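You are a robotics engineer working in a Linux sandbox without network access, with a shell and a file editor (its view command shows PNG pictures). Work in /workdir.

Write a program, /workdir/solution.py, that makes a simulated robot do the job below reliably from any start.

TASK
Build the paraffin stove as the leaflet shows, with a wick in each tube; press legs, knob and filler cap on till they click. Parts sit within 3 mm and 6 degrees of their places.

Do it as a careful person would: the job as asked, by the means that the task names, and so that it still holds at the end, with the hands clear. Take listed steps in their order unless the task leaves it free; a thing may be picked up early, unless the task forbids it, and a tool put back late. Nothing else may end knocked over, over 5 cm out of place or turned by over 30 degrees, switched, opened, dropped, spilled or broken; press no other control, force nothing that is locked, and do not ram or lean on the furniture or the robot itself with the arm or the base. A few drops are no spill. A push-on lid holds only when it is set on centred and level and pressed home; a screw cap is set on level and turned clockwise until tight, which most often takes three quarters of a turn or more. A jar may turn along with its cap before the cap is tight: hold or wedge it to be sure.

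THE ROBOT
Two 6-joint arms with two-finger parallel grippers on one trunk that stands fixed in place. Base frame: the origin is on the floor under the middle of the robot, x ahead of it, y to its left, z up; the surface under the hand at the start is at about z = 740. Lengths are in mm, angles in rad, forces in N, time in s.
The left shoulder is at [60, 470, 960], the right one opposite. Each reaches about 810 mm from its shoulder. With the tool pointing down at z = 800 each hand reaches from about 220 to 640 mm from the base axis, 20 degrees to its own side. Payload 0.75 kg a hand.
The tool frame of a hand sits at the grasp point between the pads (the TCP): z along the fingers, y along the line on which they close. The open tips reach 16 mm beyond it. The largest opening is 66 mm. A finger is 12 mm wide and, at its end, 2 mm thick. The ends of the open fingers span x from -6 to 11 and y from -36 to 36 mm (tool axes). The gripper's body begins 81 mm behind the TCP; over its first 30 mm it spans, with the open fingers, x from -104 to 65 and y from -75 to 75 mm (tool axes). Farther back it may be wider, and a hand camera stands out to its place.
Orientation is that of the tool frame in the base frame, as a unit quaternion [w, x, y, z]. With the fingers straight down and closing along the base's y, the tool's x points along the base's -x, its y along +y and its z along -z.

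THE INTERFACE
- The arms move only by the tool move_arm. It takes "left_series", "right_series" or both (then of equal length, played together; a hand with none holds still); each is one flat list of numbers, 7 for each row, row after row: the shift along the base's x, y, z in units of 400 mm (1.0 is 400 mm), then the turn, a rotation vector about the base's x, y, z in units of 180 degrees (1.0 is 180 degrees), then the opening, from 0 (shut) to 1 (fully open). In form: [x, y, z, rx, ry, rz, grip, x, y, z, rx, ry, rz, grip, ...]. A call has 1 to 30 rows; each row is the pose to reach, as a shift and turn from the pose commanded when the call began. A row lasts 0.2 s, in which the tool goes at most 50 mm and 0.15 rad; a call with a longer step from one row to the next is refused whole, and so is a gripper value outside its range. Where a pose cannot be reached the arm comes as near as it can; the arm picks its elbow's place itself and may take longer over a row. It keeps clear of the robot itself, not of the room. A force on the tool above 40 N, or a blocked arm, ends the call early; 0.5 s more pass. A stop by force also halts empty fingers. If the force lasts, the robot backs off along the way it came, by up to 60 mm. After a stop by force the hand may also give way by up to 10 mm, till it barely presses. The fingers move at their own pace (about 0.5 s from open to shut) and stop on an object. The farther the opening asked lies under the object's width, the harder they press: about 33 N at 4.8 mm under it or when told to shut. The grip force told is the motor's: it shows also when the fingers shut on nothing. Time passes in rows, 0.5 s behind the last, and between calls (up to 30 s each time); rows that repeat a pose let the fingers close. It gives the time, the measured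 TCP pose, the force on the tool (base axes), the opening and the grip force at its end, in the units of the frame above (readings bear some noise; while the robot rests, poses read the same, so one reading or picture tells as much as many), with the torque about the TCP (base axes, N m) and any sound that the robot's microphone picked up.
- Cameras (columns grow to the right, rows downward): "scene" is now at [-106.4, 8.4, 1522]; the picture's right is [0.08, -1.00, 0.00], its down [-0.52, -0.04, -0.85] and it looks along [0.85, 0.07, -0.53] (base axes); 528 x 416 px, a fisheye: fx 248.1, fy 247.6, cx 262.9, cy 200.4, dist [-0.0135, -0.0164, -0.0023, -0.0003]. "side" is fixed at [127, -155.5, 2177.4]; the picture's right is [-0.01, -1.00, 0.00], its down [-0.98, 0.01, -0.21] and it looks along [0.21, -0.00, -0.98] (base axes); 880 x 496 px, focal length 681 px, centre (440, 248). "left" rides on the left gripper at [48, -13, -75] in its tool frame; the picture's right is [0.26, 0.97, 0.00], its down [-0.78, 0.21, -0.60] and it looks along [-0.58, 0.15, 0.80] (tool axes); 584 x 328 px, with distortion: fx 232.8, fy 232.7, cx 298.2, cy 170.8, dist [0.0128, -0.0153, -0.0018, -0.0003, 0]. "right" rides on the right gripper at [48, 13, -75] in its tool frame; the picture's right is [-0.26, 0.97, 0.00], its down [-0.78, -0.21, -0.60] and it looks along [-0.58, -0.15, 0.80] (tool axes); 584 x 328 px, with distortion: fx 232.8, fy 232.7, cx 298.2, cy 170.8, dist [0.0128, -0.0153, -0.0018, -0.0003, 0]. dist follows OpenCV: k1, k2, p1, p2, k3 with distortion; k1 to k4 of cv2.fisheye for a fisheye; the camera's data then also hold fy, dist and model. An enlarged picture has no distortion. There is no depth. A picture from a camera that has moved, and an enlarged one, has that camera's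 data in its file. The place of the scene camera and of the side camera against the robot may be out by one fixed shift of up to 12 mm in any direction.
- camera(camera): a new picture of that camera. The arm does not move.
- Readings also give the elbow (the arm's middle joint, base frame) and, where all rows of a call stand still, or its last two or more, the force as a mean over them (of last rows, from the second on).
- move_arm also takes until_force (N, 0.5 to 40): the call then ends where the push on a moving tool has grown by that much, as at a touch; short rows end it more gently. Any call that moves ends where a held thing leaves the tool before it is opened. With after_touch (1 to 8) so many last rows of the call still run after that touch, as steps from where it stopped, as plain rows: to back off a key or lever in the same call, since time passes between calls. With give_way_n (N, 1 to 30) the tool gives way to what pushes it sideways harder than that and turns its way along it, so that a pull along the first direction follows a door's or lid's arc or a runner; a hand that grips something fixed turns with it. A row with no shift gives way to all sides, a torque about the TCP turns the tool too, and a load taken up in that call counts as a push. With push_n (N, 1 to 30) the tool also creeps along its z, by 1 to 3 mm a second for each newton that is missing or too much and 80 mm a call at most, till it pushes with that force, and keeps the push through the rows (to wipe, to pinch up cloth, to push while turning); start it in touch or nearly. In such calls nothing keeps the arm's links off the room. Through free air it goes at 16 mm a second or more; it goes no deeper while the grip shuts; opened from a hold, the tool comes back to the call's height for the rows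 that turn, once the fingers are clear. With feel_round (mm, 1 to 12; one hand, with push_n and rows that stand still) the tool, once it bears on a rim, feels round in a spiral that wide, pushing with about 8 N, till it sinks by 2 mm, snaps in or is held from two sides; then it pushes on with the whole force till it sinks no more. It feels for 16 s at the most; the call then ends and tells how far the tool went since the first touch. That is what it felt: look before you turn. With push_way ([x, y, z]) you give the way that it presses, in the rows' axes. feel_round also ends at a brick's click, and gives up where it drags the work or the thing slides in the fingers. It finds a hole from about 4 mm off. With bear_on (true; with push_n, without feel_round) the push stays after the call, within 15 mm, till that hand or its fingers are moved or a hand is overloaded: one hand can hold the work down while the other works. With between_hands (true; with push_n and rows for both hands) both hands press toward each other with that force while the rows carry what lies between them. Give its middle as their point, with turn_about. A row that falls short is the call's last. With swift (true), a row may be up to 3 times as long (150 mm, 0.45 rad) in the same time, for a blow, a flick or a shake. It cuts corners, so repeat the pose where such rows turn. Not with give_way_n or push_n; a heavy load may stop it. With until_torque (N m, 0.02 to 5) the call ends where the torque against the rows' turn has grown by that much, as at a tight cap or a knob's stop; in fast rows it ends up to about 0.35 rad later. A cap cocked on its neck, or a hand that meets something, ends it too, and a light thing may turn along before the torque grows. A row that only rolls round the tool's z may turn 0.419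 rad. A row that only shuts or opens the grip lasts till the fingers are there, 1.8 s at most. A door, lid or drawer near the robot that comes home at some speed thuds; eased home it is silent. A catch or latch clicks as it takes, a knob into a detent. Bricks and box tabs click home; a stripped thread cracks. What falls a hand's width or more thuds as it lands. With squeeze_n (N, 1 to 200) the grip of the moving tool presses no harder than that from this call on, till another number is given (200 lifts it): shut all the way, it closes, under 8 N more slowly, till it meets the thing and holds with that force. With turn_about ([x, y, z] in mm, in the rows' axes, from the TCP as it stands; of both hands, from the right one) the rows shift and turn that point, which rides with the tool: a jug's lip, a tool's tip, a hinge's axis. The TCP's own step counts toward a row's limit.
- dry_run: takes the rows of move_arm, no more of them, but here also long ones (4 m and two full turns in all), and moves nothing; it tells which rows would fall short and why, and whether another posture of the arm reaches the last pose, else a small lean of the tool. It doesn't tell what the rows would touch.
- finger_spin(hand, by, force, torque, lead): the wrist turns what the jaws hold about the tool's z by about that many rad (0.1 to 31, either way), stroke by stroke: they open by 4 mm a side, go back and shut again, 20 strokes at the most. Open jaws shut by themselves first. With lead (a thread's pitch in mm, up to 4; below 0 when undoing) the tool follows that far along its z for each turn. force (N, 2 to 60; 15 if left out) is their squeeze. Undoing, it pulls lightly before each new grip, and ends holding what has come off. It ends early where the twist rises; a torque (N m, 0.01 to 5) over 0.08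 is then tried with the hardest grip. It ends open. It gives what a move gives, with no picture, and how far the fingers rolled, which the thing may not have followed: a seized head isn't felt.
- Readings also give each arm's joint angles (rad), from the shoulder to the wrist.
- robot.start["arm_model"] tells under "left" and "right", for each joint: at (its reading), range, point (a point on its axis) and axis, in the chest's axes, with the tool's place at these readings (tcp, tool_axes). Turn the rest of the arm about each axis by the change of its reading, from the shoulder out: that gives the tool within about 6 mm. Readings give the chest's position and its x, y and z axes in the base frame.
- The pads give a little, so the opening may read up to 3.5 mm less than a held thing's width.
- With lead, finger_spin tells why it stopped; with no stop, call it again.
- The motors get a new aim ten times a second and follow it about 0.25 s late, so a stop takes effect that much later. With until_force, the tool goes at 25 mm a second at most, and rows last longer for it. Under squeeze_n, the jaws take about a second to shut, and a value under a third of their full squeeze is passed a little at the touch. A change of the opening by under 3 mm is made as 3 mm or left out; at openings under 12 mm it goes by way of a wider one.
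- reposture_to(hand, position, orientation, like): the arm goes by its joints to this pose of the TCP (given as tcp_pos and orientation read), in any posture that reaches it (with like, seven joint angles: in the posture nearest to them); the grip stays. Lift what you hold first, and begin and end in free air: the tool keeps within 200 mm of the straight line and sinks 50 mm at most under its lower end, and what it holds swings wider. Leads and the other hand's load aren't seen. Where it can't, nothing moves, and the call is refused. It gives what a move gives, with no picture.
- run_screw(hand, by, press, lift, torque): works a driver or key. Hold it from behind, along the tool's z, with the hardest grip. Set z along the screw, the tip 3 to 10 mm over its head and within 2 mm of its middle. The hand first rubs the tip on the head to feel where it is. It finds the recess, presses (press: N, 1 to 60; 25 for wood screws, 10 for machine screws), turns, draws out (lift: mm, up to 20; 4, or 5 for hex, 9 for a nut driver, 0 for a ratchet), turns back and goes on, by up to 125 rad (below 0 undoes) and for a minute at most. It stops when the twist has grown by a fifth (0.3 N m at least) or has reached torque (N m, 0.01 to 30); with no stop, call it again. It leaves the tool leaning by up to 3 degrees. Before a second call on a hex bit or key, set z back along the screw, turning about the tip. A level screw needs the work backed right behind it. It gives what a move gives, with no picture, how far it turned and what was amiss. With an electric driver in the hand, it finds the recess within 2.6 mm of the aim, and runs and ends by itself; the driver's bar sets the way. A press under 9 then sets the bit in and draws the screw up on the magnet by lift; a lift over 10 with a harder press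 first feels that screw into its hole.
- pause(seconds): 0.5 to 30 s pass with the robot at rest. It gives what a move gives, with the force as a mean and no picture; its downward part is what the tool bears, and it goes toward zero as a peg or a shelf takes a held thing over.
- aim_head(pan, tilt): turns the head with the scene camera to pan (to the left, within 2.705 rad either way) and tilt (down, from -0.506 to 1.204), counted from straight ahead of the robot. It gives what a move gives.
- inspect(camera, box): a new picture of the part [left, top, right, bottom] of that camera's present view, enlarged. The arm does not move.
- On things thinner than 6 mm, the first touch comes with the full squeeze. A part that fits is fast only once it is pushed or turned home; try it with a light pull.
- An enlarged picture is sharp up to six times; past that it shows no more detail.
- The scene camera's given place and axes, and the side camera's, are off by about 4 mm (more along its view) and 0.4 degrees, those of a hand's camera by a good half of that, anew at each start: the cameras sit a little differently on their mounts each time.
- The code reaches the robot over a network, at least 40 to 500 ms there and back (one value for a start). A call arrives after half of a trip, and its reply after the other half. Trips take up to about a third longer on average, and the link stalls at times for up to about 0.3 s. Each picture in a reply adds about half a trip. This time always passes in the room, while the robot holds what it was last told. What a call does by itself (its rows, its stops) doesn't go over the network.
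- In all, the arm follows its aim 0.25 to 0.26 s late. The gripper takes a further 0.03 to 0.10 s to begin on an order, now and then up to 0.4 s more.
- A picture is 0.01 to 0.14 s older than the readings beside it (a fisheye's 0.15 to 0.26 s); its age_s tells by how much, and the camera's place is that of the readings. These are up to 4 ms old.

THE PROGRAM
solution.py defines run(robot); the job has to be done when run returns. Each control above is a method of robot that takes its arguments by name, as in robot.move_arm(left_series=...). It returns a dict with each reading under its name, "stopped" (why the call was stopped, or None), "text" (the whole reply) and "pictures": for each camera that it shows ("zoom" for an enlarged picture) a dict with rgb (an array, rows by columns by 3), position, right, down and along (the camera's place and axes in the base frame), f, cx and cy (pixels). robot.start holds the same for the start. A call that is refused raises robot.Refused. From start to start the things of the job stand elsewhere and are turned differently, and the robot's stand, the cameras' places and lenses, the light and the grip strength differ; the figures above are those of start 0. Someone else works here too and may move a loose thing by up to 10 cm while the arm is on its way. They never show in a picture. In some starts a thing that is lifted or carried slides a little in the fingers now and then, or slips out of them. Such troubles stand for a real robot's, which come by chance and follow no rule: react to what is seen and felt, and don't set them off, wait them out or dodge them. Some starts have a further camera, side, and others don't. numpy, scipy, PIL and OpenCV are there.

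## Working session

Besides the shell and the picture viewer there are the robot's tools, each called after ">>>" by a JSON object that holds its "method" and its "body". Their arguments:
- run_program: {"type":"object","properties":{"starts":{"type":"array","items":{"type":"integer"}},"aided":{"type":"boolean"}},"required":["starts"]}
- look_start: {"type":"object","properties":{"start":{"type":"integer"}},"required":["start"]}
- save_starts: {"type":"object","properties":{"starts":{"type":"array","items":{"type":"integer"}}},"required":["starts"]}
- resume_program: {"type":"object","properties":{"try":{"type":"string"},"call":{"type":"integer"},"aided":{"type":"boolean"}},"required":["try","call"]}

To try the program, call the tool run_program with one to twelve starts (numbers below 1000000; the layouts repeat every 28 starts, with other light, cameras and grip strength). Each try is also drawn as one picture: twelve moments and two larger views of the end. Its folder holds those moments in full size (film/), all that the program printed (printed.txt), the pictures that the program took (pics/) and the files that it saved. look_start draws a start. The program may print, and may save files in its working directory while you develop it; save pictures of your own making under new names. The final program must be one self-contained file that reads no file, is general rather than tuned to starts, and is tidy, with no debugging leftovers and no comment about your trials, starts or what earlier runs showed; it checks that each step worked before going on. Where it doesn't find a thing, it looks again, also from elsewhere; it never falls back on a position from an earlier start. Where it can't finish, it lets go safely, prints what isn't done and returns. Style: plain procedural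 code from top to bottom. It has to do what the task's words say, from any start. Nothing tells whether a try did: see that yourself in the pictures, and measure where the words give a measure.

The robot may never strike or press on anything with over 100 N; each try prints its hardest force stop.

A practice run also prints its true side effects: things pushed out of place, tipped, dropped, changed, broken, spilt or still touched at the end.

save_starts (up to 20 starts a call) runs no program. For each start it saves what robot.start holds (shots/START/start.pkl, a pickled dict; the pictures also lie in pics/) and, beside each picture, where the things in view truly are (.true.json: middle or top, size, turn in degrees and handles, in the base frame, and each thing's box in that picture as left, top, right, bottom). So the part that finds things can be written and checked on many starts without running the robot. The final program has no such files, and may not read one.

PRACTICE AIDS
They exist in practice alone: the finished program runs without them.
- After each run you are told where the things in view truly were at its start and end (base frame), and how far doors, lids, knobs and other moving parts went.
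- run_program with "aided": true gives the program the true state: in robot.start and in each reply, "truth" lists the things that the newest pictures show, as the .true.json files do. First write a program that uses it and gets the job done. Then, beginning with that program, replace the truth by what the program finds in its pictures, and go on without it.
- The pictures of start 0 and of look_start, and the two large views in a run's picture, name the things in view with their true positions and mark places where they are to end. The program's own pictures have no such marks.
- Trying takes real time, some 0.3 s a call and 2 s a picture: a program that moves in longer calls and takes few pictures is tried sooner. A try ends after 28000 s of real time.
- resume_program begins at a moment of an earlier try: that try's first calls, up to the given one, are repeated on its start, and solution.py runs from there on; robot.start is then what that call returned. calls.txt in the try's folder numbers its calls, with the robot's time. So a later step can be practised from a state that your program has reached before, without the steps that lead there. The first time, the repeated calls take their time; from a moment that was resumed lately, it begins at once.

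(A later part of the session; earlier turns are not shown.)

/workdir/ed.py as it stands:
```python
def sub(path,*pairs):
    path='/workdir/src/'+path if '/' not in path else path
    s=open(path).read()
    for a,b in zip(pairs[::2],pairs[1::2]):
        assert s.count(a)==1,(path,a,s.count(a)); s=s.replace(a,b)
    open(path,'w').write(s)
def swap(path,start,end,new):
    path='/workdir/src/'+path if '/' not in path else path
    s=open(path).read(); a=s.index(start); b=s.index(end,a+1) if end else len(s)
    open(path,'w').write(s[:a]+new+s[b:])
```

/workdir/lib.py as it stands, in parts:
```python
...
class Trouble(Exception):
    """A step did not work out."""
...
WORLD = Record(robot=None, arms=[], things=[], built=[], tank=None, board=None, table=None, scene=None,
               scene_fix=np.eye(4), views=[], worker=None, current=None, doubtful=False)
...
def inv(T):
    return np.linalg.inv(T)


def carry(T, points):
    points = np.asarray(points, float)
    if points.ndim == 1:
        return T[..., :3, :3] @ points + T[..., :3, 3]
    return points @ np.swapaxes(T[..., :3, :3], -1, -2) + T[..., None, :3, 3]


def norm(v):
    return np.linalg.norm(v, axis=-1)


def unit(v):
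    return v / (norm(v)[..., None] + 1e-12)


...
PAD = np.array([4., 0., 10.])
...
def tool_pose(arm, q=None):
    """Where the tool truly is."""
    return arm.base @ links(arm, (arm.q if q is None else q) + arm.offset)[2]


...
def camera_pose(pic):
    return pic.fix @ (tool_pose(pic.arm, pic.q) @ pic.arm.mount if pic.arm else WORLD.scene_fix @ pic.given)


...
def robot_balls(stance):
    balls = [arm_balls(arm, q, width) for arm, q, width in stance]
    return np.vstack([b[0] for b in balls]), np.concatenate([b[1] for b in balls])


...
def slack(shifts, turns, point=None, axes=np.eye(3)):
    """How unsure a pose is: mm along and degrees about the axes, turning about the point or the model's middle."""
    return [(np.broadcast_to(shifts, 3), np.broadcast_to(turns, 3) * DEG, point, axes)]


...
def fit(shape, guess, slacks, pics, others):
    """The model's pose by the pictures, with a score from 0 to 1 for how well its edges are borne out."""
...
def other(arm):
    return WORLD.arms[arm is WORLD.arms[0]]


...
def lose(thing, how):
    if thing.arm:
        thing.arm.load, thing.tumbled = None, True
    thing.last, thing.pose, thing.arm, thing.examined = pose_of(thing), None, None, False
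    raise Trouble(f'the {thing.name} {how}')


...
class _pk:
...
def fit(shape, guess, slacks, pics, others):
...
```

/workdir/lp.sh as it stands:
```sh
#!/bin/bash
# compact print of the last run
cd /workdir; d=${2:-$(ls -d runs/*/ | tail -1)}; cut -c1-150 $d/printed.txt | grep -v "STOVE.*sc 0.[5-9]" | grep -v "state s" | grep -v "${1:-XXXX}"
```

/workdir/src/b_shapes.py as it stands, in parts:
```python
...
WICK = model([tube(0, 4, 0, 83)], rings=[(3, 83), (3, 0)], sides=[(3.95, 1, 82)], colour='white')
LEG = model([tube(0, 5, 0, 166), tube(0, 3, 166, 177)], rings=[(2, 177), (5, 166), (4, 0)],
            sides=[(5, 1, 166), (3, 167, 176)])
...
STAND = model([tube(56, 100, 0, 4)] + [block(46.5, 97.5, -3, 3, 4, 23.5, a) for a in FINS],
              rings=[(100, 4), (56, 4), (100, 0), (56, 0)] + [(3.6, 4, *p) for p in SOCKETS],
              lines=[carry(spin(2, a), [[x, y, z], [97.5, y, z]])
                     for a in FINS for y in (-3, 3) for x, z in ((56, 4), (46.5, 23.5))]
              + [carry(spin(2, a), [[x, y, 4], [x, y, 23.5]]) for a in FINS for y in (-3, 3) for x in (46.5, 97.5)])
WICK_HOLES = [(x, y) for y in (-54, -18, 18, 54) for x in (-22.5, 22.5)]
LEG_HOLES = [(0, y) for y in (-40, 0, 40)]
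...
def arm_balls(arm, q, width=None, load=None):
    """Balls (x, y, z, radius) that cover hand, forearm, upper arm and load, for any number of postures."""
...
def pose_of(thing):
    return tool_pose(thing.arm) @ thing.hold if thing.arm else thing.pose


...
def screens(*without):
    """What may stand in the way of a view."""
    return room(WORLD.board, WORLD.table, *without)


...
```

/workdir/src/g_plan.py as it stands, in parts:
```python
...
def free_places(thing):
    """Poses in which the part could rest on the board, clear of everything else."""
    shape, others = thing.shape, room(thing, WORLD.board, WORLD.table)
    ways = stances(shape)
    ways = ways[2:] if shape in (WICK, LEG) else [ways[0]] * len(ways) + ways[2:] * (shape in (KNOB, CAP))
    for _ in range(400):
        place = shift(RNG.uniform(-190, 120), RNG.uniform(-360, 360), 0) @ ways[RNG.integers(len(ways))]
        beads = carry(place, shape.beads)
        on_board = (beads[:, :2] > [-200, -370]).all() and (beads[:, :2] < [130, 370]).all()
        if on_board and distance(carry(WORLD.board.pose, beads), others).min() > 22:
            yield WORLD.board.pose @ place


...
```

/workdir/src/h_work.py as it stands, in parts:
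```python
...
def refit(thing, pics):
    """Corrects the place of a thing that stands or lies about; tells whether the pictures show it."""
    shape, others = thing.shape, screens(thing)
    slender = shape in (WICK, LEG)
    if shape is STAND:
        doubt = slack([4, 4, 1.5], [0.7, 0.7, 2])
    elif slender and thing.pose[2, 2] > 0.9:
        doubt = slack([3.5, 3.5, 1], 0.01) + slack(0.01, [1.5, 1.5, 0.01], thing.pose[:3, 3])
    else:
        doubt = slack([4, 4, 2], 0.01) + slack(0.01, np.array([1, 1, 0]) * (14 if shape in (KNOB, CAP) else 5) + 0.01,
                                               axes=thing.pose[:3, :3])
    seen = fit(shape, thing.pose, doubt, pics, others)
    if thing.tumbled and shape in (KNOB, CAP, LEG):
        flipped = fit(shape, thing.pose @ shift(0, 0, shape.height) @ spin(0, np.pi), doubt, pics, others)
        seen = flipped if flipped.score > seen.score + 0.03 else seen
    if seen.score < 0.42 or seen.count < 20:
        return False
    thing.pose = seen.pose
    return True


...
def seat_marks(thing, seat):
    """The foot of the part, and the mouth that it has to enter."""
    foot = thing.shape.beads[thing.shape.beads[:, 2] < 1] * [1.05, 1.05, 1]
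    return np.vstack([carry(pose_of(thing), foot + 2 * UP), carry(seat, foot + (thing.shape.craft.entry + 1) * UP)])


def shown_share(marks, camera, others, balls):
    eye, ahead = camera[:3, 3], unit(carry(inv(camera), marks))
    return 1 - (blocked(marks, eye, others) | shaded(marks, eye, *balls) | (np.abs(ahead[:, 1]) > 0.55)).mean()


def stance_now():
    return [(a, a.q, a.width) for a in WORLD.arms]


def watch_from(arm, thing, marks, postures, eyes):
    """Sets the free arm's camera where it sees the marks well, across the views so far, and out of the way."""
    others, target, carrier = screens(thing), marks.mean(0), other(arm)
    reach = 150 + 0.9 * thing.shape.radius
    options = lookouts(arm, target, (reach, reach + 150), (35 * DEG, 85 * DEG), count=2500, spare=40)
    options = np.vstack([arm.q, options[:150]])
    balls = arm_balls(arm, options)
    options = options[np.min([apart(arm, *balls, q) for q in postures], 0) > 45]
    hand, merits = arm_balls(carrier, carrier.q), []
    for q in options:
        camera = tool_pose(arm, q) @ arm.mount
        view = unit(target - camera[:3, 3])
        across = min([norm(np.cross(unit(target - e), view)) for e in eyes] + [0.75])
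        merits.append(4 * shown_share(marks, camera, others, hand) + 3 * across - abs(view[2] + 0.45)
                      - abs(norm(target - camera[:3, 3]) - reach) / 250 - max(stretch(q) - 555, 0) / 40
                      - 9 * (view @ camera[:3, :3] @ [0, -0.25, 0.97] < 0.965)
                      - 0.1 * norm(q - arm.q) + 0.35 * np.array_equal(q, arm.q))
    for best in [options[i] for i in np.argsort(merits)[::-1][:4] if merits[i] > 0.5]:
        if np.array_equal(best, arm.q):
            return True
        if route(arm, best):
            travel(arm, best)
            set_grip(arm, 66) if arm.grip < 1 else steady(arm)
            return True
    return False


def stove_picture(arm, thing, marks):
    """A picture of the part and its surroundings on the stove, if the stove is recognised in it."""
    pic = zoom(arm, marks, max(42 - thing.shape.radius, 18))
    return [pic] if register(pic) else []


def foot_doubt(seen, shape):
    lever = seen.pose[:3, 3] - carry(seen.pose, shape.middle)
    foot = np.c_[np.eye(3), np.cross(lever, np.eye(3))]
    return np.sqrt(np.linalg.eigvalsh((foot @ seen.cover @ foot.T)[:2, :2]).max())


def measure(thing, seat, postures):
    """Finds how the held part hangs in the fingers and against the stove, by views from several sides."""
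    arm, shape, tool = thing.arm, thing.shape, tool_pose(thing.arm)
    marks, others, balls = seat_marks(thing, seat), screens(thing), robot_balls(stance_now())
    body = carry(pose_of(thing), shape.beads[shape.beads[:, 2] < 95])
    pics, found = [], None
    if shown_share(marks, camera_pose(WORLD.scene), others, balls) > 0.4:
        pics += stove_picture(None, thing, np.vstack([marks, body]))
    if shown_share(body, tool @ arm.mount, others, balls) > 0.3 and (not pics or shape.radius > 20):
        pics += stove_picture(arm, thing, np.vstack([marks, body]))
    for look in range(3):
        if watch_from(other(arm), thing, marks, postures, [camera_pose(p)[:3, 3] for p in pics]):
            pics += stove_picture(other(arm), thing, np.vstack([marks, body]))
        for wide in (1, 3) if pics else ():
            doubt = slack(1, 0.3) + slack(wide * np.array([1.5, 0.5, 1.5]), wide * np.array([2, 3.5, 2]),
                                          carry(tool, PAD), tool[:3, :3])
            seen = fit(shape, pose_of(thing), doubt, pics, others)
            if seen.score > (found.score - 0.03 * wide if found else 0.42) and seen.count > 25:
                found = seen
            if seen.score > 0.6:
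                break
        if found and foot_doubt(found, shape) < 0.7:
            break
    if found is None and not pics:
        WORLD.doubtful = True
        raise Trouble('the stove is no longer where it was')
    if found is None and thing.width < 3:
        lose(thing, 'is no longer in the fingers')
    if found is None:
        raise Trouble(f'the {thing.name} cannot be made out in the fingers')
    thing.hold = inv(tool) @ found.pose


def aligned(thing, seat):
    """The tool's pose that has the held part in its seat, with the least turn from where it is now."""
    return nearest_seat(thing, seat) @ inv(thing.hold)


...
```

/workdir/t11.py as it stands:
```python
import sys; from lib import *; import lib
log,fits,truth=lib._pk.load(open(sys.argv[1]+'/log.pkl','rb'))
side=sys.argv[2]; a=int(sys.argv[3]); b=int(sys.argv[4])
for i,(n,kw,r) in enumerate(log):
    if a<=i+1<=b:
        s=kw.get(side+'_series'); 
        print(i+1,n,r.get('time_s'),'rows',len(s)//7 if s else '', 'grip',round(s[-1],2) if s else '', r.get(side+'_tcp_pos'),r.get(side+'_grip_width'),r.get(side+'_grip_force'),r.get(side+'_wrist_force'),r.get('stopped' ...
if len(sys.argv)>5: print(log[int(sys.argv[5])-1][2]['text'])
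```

```bash
cd /workdir; ./lp.sh | head -48; python3 t11.py runs/024_start11 right 44 75; python3 t11.py runs/024_start11 left 44 75
```

```text
[5]   fit1 LEG [5] sc 0.71 n 75 [ 0.51 -0.49  0.77] [ 0.3  -0.15 -0.  ]
[7]   fit2 LEG [5, 7] sc 0.69 n 173 [-0.21 -0.08  0.86] [ 0.19 -0.23 -0.  ]
[12] pick_up leg right 0.4 t60u h176 width 4.5 [-0.6, 1.3, -0.3]
[18]   fit5 LEG [18] sc 0.70 n 58 [-0.57  0.4   0.  ] [0.23 0.25 0.  ]
[23]   fit7 LEG [18, 23] sc 0.79 n 106 [-0.52 -1.01 -0.01] [-0.14  0.37 -0.03]
[23] measure [-2.07  3.26 37.68] [ 0.41 -0.34]
[26] enter True [-2.9   0.89 14.72] [ 0.13 -0.18] [-2.8, -6.3, -3.1]
[28] SOUND heard: snap
[29] press True [-1.5   1.61  4.28] [ 0.14 -0.36]
[31] === DONE leg 16 time 916.1 real 134.8
[35]   fit8 LEG [35] sc 0.72 n 61 [0.03 1.43 0.22] [-0.16 -0.02 -0.  ]
[37]   fit9 LEG [35, 37] sc 0.70 n 124 [-0.09 -0.4   0.77] [ 0.43 -0.04  0.  ]
[42] pick_up leg right 0.5 t50d h161 width 8.4 [2.2, 5.3, 1.6]
[53]   fit13 LEG [47, 53] sc 0.75 n 142 [-4.61 -3.81  2.3 ] [-0.65  2.04  0.05]
[57]   fit15 LEG [47, 53, 57] sc 0.61 n 178 [-0.38 -3.79  1.39] [-0.21 -0.26 -0.  ]
[62]   fit17 LEG [47, 53, 57, 62] sc 0.53 n 236 [ 0.1  -1.85  0.66] [-1.19  1.16 -0.31]
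[62]   fit18 LEG [47, 53, 57, 62] sc 0.54 n 235 [ 0.41 -1.75  1.71] [-1.23  1.42 -1.48]
[62] measure [-4.8 -2.4 39.6] [1.42 0.54]
[72] enter False [ 5.12  8.98 24.95] [-0.88 -1.09] [-2.4, -1.5, 2.7]
[75]   fit20 LEG [75] sc 0.87 n 60 [ 1.55 -2.94  0.05] [-1.77 -1.19  0.07]
[79]   fit22 LEG [75, 79] sc 0.89 n 101 [ 2.84 -2.86  0.05] [-2.05 -0.8  -0.03]
[79] measure [ 4.64 -4.92 31.77] [-0.76  1.77]
[82]   fit25 LEG [81, 82] sc 0.79 n 122 [ 0.86 -0.58 -1.08] [-0.05  0.09  0.08]
[82] measure [ 1.03 -1.15 29.25] [0.11 0.21]
[87] enter True [ 0.2   0.59 14.1 ] [-0.14 -0.06] [-1.1, -2.1, -1.7]
[89] SOUND heard: snap
[90] press True [1.03 0.15 2.68] [ 0.06 -0.4 ]
[92] === DONE leg 17 time 1016.4 real 300.36
[96]   fit26 STAND [96] sc 0.70 n 193 [-0.59  0.47  1.54] [0.24 0.11 0.04]
[98]   fit27 STAND [96, 98] sc 0.69 n 335 [ 0.07  0.1  -0.09] [-0.12  0.02  0.  ]
[102] pick_up pot stand left -4.7 t40u h3 width 45.5 [-0.5, 0.2, -4.3]
[110]   fit32 STAND [108, 109, 110] sc 0.72 n 547 [-0.48  1.36 -0.93] [-0.57  0.1   0.21]
[110] measure [ 0.52 -1.9  23.76] [-0.23  1.12]
[112] enter True [ 0.52 -0.01  4.63] [0.13 0.36] [-1.0, 0.5, -4.1]
[117]   fit35 STAND [116, 117] sc 0.62 n 342 [-0.36  0.78 -1.77] [-0.18  0.01 -0.11]
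[117] seated True pot stand [-0.36  0.74 -1.77] [0.01 0.18]
[117] === DONE pot stand 18 time 1051.1 real 348.46
[120] real time 352.29 {'reposture_to': 57, 'move_arm': 198, 'inspect': 19} fits 5.1
44 reposture_to 937.7 rows  grip  [237.7, -90.2, 1090.2] 8.4 33.1 [5.7, 10.0, 2.3] None
45 reposture_to 939.0 rows  grip  [436.6, -98.7, 1039.1] 8.4 33.4 [-9.8, -6.8, -2.6] None
46 move_arm 940.6 rows 4 grip 0.0 [436.4, -100.9, 1010.2] 8.4 33.2 [-6.0, -3.6, -4.9] None
47 inspect None rows  grip  None None None None None
48 reposture_to 944.4 rows  grip  [436.5, -100.4, 1011.9] 8.4 33.2 [-3.7, -2.1, -4.3] None
49 reposture_to 946.8 rows  grip  [436.8, -100.0, 1012.5] 8.4 33.1 [-2.4, -2.4, -3.8] None
50 reposture_to 949.1 rows  grip  [436.9, -99.8, 1013.0] 8.4 32.8 [-2.0, -1.3, -2.3] None
51 reposture_to 950.7 rows  grip  [436.7, -99.6, 1013.7] 8.4 33.2 [-0.8, -1.2, -2.1] None
52 move_arm 951.9 rows  grip  [436.7, -99.5, 1013.9] 8.4 32.8 [-0.9, -0.9, -2.9] None
53 inspect None rows  grip  None None None None None
54 reposture_to 954.1 rows  grip  [436.7, -99.4, 1014.2] 8.4 32.7 [0.0, -0.5, -1.5] None
55 reposture_to 956.2 rows  grip  [436.8, -99.5, 1014.2] 8.4 32.9 [0.9, -0.1, -2.1] None
56 move_arm 957.4 rows  grip  [436.8, -99.5, 1014.3] 8.4 32.3 [1.8, 1.1, -2.0] None
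57 inspect None rows  grip  None None None None None
58 reposture_to 959.9 rows  grip  [436.8, -99.4, 1014.5] 8.4 33.2 [0.5, 0.0, -1.3] None
59 reposture_to 962.0 rows  grip  [436.8, -99.3, 1014.7] 8.4 33.0 [1.2, 0.2, -1.3] None
60 reposture_to 964.0 rows  grip  [436.8, -99.2, 1014.9] 8.4 32.7 [0.6, 1.0, -1.6] None
61 move_arm 965.3 rows  grip  [436.8, -99.2, 1014.9] 8.4 33.0 [0.3, -0.6, -2.1] None
62 inspect None rows  grip  None None None None None
63 move_arm 967.7 rows 3 grip 0.0 [436.7, -98.2, 1002.0] 8.4 33.2 [-8.0, -3.5, -5.0] None
64 move_arm 969.8 rows 7 grip 0.0 [439.4, -97.5, 1000.3] 8.4 33.3 [-1.5, 0.4, 4.0] None
65 move_arm 971.8 rows 6 grip 0.0 [437.5, -96.3, 1000.3] 8.4 33.0 [-9.6, -5.3, 3.3] None
66 move_arm 973.8 rows 6 grip 0.0 [437.6, -96.7, 1000.2] 8.4 33.0 [-2.0, -0.4, 2.2] None
67 move_arm 976.1 rows 6 grip 0.0 [438.4, -98.7, 1000.3] 8.4 32.2 [-6.1, -3.5, 1.4] None
68 move_arm 978.0 rows 6 grip 0.0 [439.8, -95.7, 1000.3] 8.8 32.4 [-1.2, 2.1, 3.2] None
69 move_arm 980.2 rows 7 grip 0.0 [437.2, -96.5, 1000.0] 8.4 33.1 [-2.4, -0.6, 1.9] None
70 move_arm 982.4 rows 7 grip 0.0 [437.8, -98.5, 999.8] 8.4 33.1 [-3.2, -1.1, 3.0] None
71 move_arm 984.5 rows 6 grip 0.0 [442.6, -96.4, 1000.1] 8.8 32.7 [3.5, 1.7, 4.1] None
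72 move_arm 986.7 rows 7 grip 0.0 [439.9, -93.0, 999.8] 8.4 33.1 [-2.4, -1.5, 2.7] None
73 move_arm 988.2 rows 3 grip 0.0 [439.1, -97.0, 1012.2] 8.4 32.7 [1.6, 1.2, 0.4] None
74 move_arm 989.9 rows 3 grip 0.0 [438.3, -98.2, 1005.9] 8.4 33.2 [3.5, 3.1, 0.0] None
75 inspect None rows  grip  None None None None None
44 reposture_to 937.7 rows  grip  [493.7, 130.0, 900.2] 66.1 0.0 [0.4, 0.0, -0.4] None
45 reposture_to 939.0 rows  grip  [493.7, 130.1, 900.2] 66.1 0.0 [0.3, -0.1, -0.1] None
46 move_arm 940.6 rows  grip  [493.7, 130.1, 900.2] 66.1 0.1 [-0.1, -0.4, -0.9] None
47 inspect None rows  grip  None None None None None
48 reposture_to 944.4 rows  grip  [426.6, 194.9, 1338.2] 66.1 0.0 [1.6, -0.2, -5.7] None
49 reposture_to 946.8 rows  grip  [409.4, 105.4, 1085.0] 66.1 0.0 [-2.7, 5.6, -1.6] None
50 reposture_to 949.1 rows  grip  [334.5, -9.9, 1047.1] 66.1 0.1 [1.2, -2.6, 4.3] None
51 reposture_to 950.7 rows  grip  [321.7, -98.7, 863.9] 66.1 0.0 [-3.8, 20.5, 3.7] None
52 move_arm 951.9 rows 2 grip 1.0 [321.6, -99.2, 863.4] 66.1 0.0 [1.1, -14.7, -2.3] None
53 inspect None rows  grip  None None None None None
54 reposture_to 954.1 rows  grip  [325.4, -84.9, 924.6] 66.1 0.0 [3.6, -21.2, -4.6] None
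55 reposture_to 956.2 rows  grip  [326.5, -50.6, 879.4] 66.1 0.0 [3.7, -18.8, -5.7] None
56 move_arm 957.4 rows 2 grip 1.0 [326.5, -50.2, 878.7] 66.1 0.0 [-1.1, 4.8, 0.1] None
57 inspect None rows  grip  None None None None None
58 reposture_to 959.9 rows  grip  [314.4, -90.8, 959.8] 66.1 0.1 [-2.6, 19.9, 0.0] None
59 reposture_to 962.0 rows  grip  [338.5, -95.0, 919.0] 66.1 0.0 [-5.2, 19.3, 1.0] None
60 reposture_to 964.0 rows  grip  [358.5, -96.8, 876.9] 66.1 0.0 [-4.2, 12.6, 3.6] None
61 move_arm 965.3 rows 2 grip 1.0 [359.0, -96.5, 876.4] 66.1 0.1 [0.4, -0.5, -0.5] None
62 inspect None rows  grip  None None None None None
63 move_arm 967.7 rows  grip  [359.0, -96.5, 876.7] 66.1 0.0 [0.8, -1.0, -1.2] None
64 move_arm 969.8 rows  grip  [359.0, -96.5, 877.0] 66.1 0.0 [0.8, -0.9, -1.3] None
65 move_arm 971.8 rows  grip  [359.2, -96.5, 877.0] 66.1 0.1 [-0.2, -0.7, -1.7] None
66 move_arm 973.8 rows  grip  [359.2, -96.5, 877.2] 66.1 0.2 [0.0, -1.8, -1.7] None
67 move_arm 976.1 rows  grip  [359.2, -96.5, 877.3] 66.1 0.2 [-0.6, -0.3, -0.2] None
68 move_arm 978.0 rows  grip  [359.2, -96.5, 877.5] 66.1 0.1 [0.6, -0.9, -0.5] None
69 move_arm 980.2 rows  grip  [359.2, -96.5, 877.9] 66.1 0.1 [0.4, -1.4, -0.5] None
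70 move_arm 982.4 rows  grip  [359.2, -96.5, 878.1] 66.1 0.0 [-0.2, -0.3, 0.3] None
71 move_arm 984.5 rows  grip  [359.2, -96.5, 878.2] 66.1 0.0 [0.6, -1.8, -0.6] None
72 move_arm 986.7 rows  grip  [359.2, -96.5, 878.3] 66.1 0.1 [0.6, -1.4, -0.5] None
73 move_arm 988.2 rows  grip  [359.2, -96.5, 878.4] 66.1 0.1 [0.1, -1.2, -0.3] None
74 move_arm 989.9 rows  grip  [359.2, -96.6, 878.2] 66.1 0.0 [0.6, -0.8, -0.4] None
75 inspect None rows  grip  None None None None None
```

View /workdir/runs/024_start11/film.png

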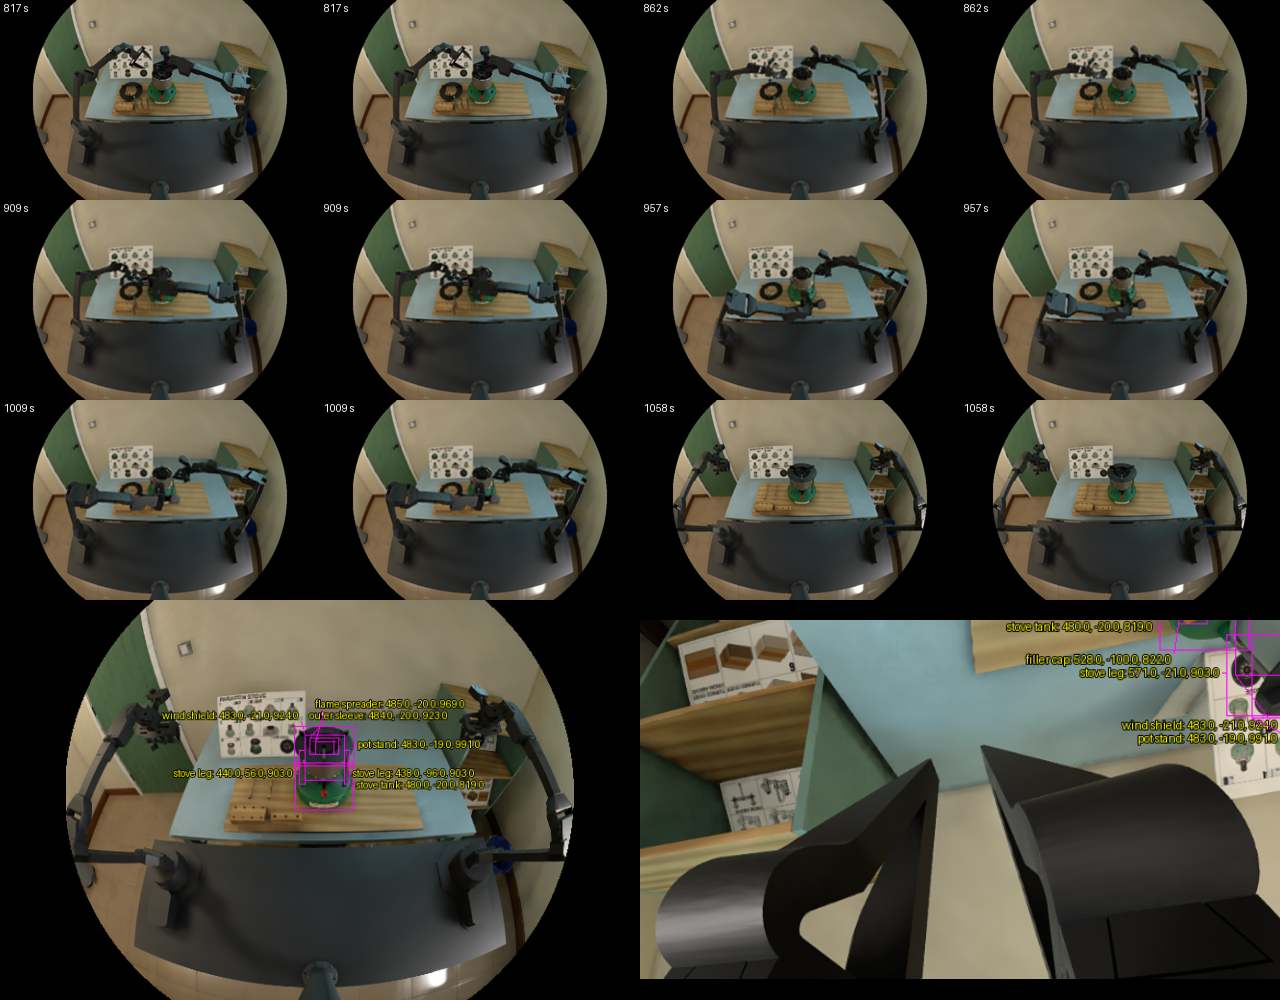

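```bash
cd /workdir && ls -d runs/*/ | tr '\n' ' '; echo; ls runs/012_start5; cat t7.py; cat dev/e5.py dev/e6.py
```

```text
runs/002_start1/ runs/004_start0/ runs/005_start0/ runs/005_start20/ runs/006_start0/ runs/007_start0/ runs/008_start11/ runs/009_start11/ runs/010_start11/ runs/011_start11/ runs/012_start0/ runs/012_start1/ runs/012_start11/ runs/012_start20/ runs/012_start21/ runs/012_start23/ runs/012_start27/ runs/012_start4/ runs/013_start11/ runs/014_start11/ runs/015_start11/ runs/016_start11/ runs/017_start11/ runs/018_start11/ runs/019_start11/ runs/020_start11/ runs/021_start11/ runs/022_start11/ runs/023_start11/ runs/024_start11/ 
from lib import *
import lib,sys,time,pickle
DBG.quiet=True
_s=lib.search
def srch(thing,*a,**k):
    t=time.time(); r=_s(thing,*a,**k); print(f'   {thing.name:15s} worth {r.worth:.2f} n {getattr(r,"count",0)} t {time.time()-t:.1f}',end=' ')
    if r.worth>-1:
        R=inv(WORLD.tank.pose)@r.pose; print(carry(R,thing.shape.middle).round(),R[:3,2],round(np.arctan2(R[1,0],R[0,0])/DEG)); res.append((r,thing.shape))
    else: print()
    return r
lib.search=srch
for s in sys.argv[1:]:
    d=f'runs/012_start{s}/'; load_state(d+'s.state'); res=[]
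    WORLD.board.shape=BOARD; WORLD.table=add_thing('table',TABLE,WORLD.tank.pose)
    tiles=[];k=0
    for x0,x1 in (-270,-50),(-50,240):
        for y0,y1 in (-510,-200),(-200,110),(110,420):
            tiles.append((load_pic(d+f'tile{k}.pic'),work_area(x0,x1,y0,y1)));k+=1
    print('start',s); survey(tiles); print('   board',gap(WORLD.board.pose,WORLD.tank.pose))
    ims=[overlay(p,[(r.seen[0].uv+r.seen[0].A@r.x,(255,0,255)) for r,_ in res if r.seen[0].pic is p and r.count]) for p,_ in tiles][::-1]
    cv2.imwrite(f'pics/s{s}.png',np.vstack([np.hstack(ims[:3])[120:],np.hstack(ims[3:])[:380]]))
def job(robot):
    resume('/workdir/runs/013_start11/found.state', robot)
    arm = WORLD.arms[1]; rec = []
    set_grip(arm, 0); say('shut width', arm.width)
    T = shift(carry(WORLD.tank.pose, [-165, -90, 60])) @ heading(0.3, 30 * DEG)
    travel(arm, solve(arm, T, 1)); say(arm.q)
    low = shift(0, 0, -44) @ T
    go(arm, shift(0, 0, 6) @ low); glide(arm, shift(0, 0, -4) @ low, free=False)
    q0 = arm.q; say('tip z', carry(inv(WORLD.tank.pose) @ tool_pose(arm), [[-0.9, 0, 16], [9.8, 0, 16]])[:, 2])
    K = np.array([60, 130, 200, 10, 37, 10.])
    for F in ([0, 0, -5], [0, 0, -12], [0, 0, -20], [0, 6, -20], [0, -6, -20], [0, 7, -22], [6, 0, -20], [-6, 0, -20], [0, -7, -24], [0, 0, -27], [0, 0, -12], [0, 3, -10], [0, 0, -3]):
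        J = jacobian(arm, q0, np.array([4., 0, 16]))[:3] / 1000
        aim = aim_for(arm, q0) + J.T @ F / K
        r = play(arm, [(arm.aim + aim) / 2 if arm.aim is not None else aim, aim, aim, aim, aim])
        say(F, r['right_wrist_force'], r['right_ft_torque'], (aim - aim_for(arm, arm.q)) * 1e3, gap(tool_pose(arm), tool_pose(arm, q0), PAD) * [1, 1, 1, 57, 57, 57])
        if not r['stopped']: rec.append((aim - aim_for(arm, arm.q), jacobian(arm, arm.q), np.r_[r['right_wrist_force'], r['right_ft_torque']]))
    glide(arm, T, free=False)
    D = np.array([r[0] for r in rec]); Q = np.array([(r[1] / np.array([1000] * 3 + [1] * 3)[:, None]).T @ r[2] for r in rec])
    for j in range(6):
        A = np.c_[D[:, j], np.ones(len(D))]; x = np.linalg.lstsq(A, -Q[:, j], rcond=None)[0]; say(j, x, np.std(A @ x + Q[:, j]), np.std(Q[:, j]))
    _pk.dump(rec, open('rec.pkl', 'wb'))
def run(robot): guarded(job, robot)
def do(t, base, local):
    seat = base.pose @ local
    for k in range(3):
        plan = plan_transfer(t, seat)
        if pick_up(t, plan): break
    put_in(t, base, seat, plan)
    s = inspect_seat(t, base, seat)
    say('SEATED', t.name, s.score, (inv(base.pose) @ s.pose)[:3, 3], s.pose[:2, 2] / DEG); t.pose = s.pose
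    save_state(f's{DBG.calls}')
def job(robot):
    resume('/workdir/runs/013_start11/found.state', robot)
    tank = WORLD.tank
    do(named('filler cap')[0], tank, shift(*NECK, 59))
    ws = sorted(named('wick'), key=lambda t: norm(t.pose[:3, 3] - WORLD.arms[0].shoulder))
    do(ws[0], tank, shift(*TUBES[7], 60))
    examine(named('knob')[0])
    do(named('knob')[0], tank, shift(*PIN, 88))
def run(robot): guarded(job, robot)ls: cannot access 'runs/012_start5': No such file or directory
```

```bash
cd /workdir && python3 - <<'E'
from ed import *
# measuring: creep of the carrying arm, views from other sides
swap('h_work.py','def measure(thing, seat, postures):','def aligned(thing, seat):','''def measure(thing, seat, postures):
    """Finds how the held part hangs in the fingers and against the stove, by views from several sides."""
    arm, shape, tool, pose = thing.arm, thing.shape, tool_pose(thing.arm), pose_of(thing)
    marks, others, balls = seat_marks(thing, seat), screens(thing), robot_balls(stance_now())
    body = carry(pose, shape.beads[shape.beads[:, 2] < 95])
    pics, found = [], None
    if shown_share(marks, camera_pose(WORLD.scene), others, balls) > 0.4:
        pics += stove_picture(None, thing, np.vstack([marks, body]))
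    if shown_share(body, tool @ arm.mount, others, balls) > 0.3 and (not pics or shape.radius > 20):
        pics += stove_picture(arm, thing, np.vstack([marks, body]))
    for _ in range(3):
        if watch_from(other(arm), thing, marks, postures, [camera_pose(p)[:3, 3] for p in pics]):
            for pic in stove_picture(other(arm), thing, np.vstack([marks, body])):
                creep = tool_pose(arm) @ inv(tool)
                pic.fix = inv(creep) @ pic.fix
                pics.append(pic)
        for wide in (1, 3) if pics else ():
            doubt = slack(1, 0.3) + slack(wide * np.array([1.5, 0.5, 1.5]), wide * np.array([2, 3.5, 2]),
                                          carry(tool, PAD), tool[:3, :3])
            seen = fit(shape, pose, doubt, pics, others)
            if seen.score > (0.42 if found is None or wide == 1 else found.score + 0.04) and seen.count > 25:
                found = seen
            if seen.score > 0.6:
                break
        if found and foot_doubt(found, shape) < 0.7:
            break
    if found is None and not pics:
        WORLD.doubtful = True
        raise Trouble('the stove is no longer where it was')
    if found is None and thing.width < 4:
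        lose(thing, 'is no longer in the fingers')
    if found is None:
        raise Trouble(f'the {thing.name} cannot be made out in the fingers')
    thing.hold = inv(tool) @ found.pose


''')
sub('h_work.py','''        across = min([norm(np.cross(unit(target - e), view)) for e in eyes] + [0.75])
''','''        across = min([norm(np.cross(unit((target - e) * flat), unit(view * flat))) for e in eyes] + [0.75])
''','''    hand, merits = arm_balls(carrier, carrier.q), []
''','''    hand, merits = arm_balls(carrier, carrier.q), []
    flat = np.array([1, 1, 0.15 if thing.shape in SLENDER else 0.7])
''','''    slender = shape in (WICK, LEG)
    if shape is STAND:''','''    if shape is STAND:''','elif slender and','elif shape in SLENDER and')
sub('b_shapes.py','WICK_HOLES = [','SLENDER = (WICK, LEG)\nWICK_HOLES = [')
sub('g_plan.py','if shape in (WICK, LEG) else','if shape in SLENDER else')
E
grep -n "width" src/*.py | grep -v "^src/dbg" | cut -c1-170
```

```text
src/b_shapes.py:104:def hand_balls(arm, width):
src/b_shapes.py:105:    fingers = FINGERS + np.outer(np.sign(FINGERS[:, 1]), [0, width / 2, 0, 0])
src/b_shapes.py:110:def arm_balls(arm, q, width=None, load=None):
src/b_shapes.py:113:    groups = [(tool, hand_balls(arm, arm.width if width is None else width)),
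src/c_vision.py:17:    pic.stance = [(a, a.q, a.width) for a in WORLD.arms]
src/c_vision.py:139:    balls = [arm_balls(arm, q, width) for arm, q, width in stance]
src/d_motion.py:25:        arm.width = float(reply[arm.side + '_grip_width'])
src/d_motion.py:45:                 mount=mount, width=66., grip=1., load=None, bearing=False, calibrated=False, retreat=None,
src/d_motion.py:117:    if arm.load and arm.load.width > 3 and arm.width < min(arm.load.width - 2, 2):
src/d_motion.py:161:def set_grip(arm, width):
src/d_motion.py:163:    arm.grip = float(np.clip(width / 66, 0, 1))
src/d_motion.py:165:    return arm.width
src/d_motion.py:169:    if arm.grip < 1 and clearance(arm, arm.q, room(), width=66) > 5:
src/d_motion.py:180:def clearance(arm, q, solids, load=None, width=None, alone=False):
src/d_motion.py:182:    centres, radii = arm_balls(arm, q, width, load)
src/g_plan.py:10:    widths = np.array([spot[3] for spot, _, _ in options])
src/g_plan.py:12:    opening = min(widths.max() + 15, 66)
src/g_plan.py:15:    shape.craft = Record(grips=poses[free], merit=merit[free], widths=widths[free], opening=opening, lift=lift,
src/g_plan.py:58:                room_left = clearance(arm, good[left, i], solids, width=opening, alone=True) - needs[i]
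src/g_plan.py:98:                          width=craft.widths[usable[g]], pick=picks[usable[g], i])
src/h_work.py:75:    if miss > 4 or abs(set_grip(arm, 0) - plan.width + 1.5) > 3.5:
src/h_work.py:79:    thing.hold, thing.arm, thing.width = shift(off_centre * [1, 0, 1]) @ inv(grasp), arm, arm.width
src/h_work.py:159:    return [(a, a.q, a.width) for a in WORLD.arms]
src/h_work.py:231:    if found is None and thing.width < 4:
```

```bash
cd /workdir; grep -h "shut width" runs/*/printed.txt | head; python3 - <<'E'
import lib
from lib import *
log,_,_=lib._pk.load(open('runs/022_start11/log.pkl','rb'))
print([l[2].get('right_grip_width') for l in log[170:230] if 'right_grip_width' in l[2]])
print(log[283][2]['text'])
E
```

```text
[1] shut width 0.0
[61.2, 17.5, 17.5, 17.5, 17.5, 3.1, 3.1, 3.1, 3.1, 3.1, 3.1, 3.1, 3.1, 3.1, 3.1, 12.2, 12.2, 12.2, 12.2, 17.1, 17.1, 17.1, 3.5, 3.5, 3.5, 3.5, 3.5, 3.5, 3.5, 3.5, 3.5, 3.5, 11.5, 11.5, 11.5]
time_s: 861.6
left_tcp_pos: [477.4, 160.8, 902.6]
left_orientation: [0.267, 0.163, 0.833, -0.456]
left_wrist_force: [0.1, 0.4, -0.4]
left_mean force: [0.55, -0.08, -0.53]
left_ft_torque: [-0.08, 0.03, -0.05]
left_grip_width: 66.1
left_grip_force: 0.1
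left_joint angles: [0.374, 0.426, 0.0, 1.957, 1.744, 0.763, -1.436]
left_elbow: [226.0, 405.0, 1209.0]
right_tcp_pos: [568.5, -15.4, 999.8]
right_orientation: [0.395, -0.346, 0.837, 0.154]
right_wrist_force: [-1.6, -2.6, 12.3]
right_mean force: [-2.63, -3.16, 11.36]
right_ft_torque: [0.34, -0.23, 0.0]
right_grip_width: 4.5
right_grip_force: 33.0
right_joint angles: [0.719, 0.658, 0.0, 1.023, 0.063, 0.586, -0.103]
right_elbow: [234.0, -318.0, 1161.0]
right joints allow a turn about the tool's z of: [3.142, -2.967]
chest position: [-0.2, 0.2, 960.0]
chest axes: [[1.0, 0.0, 0.0001], [0.0, 1.0, -0.0001], [-0.0001, 0.0001, 1.0]]
head pan, tilt: [0.0, 0.901]
heard: snap
```

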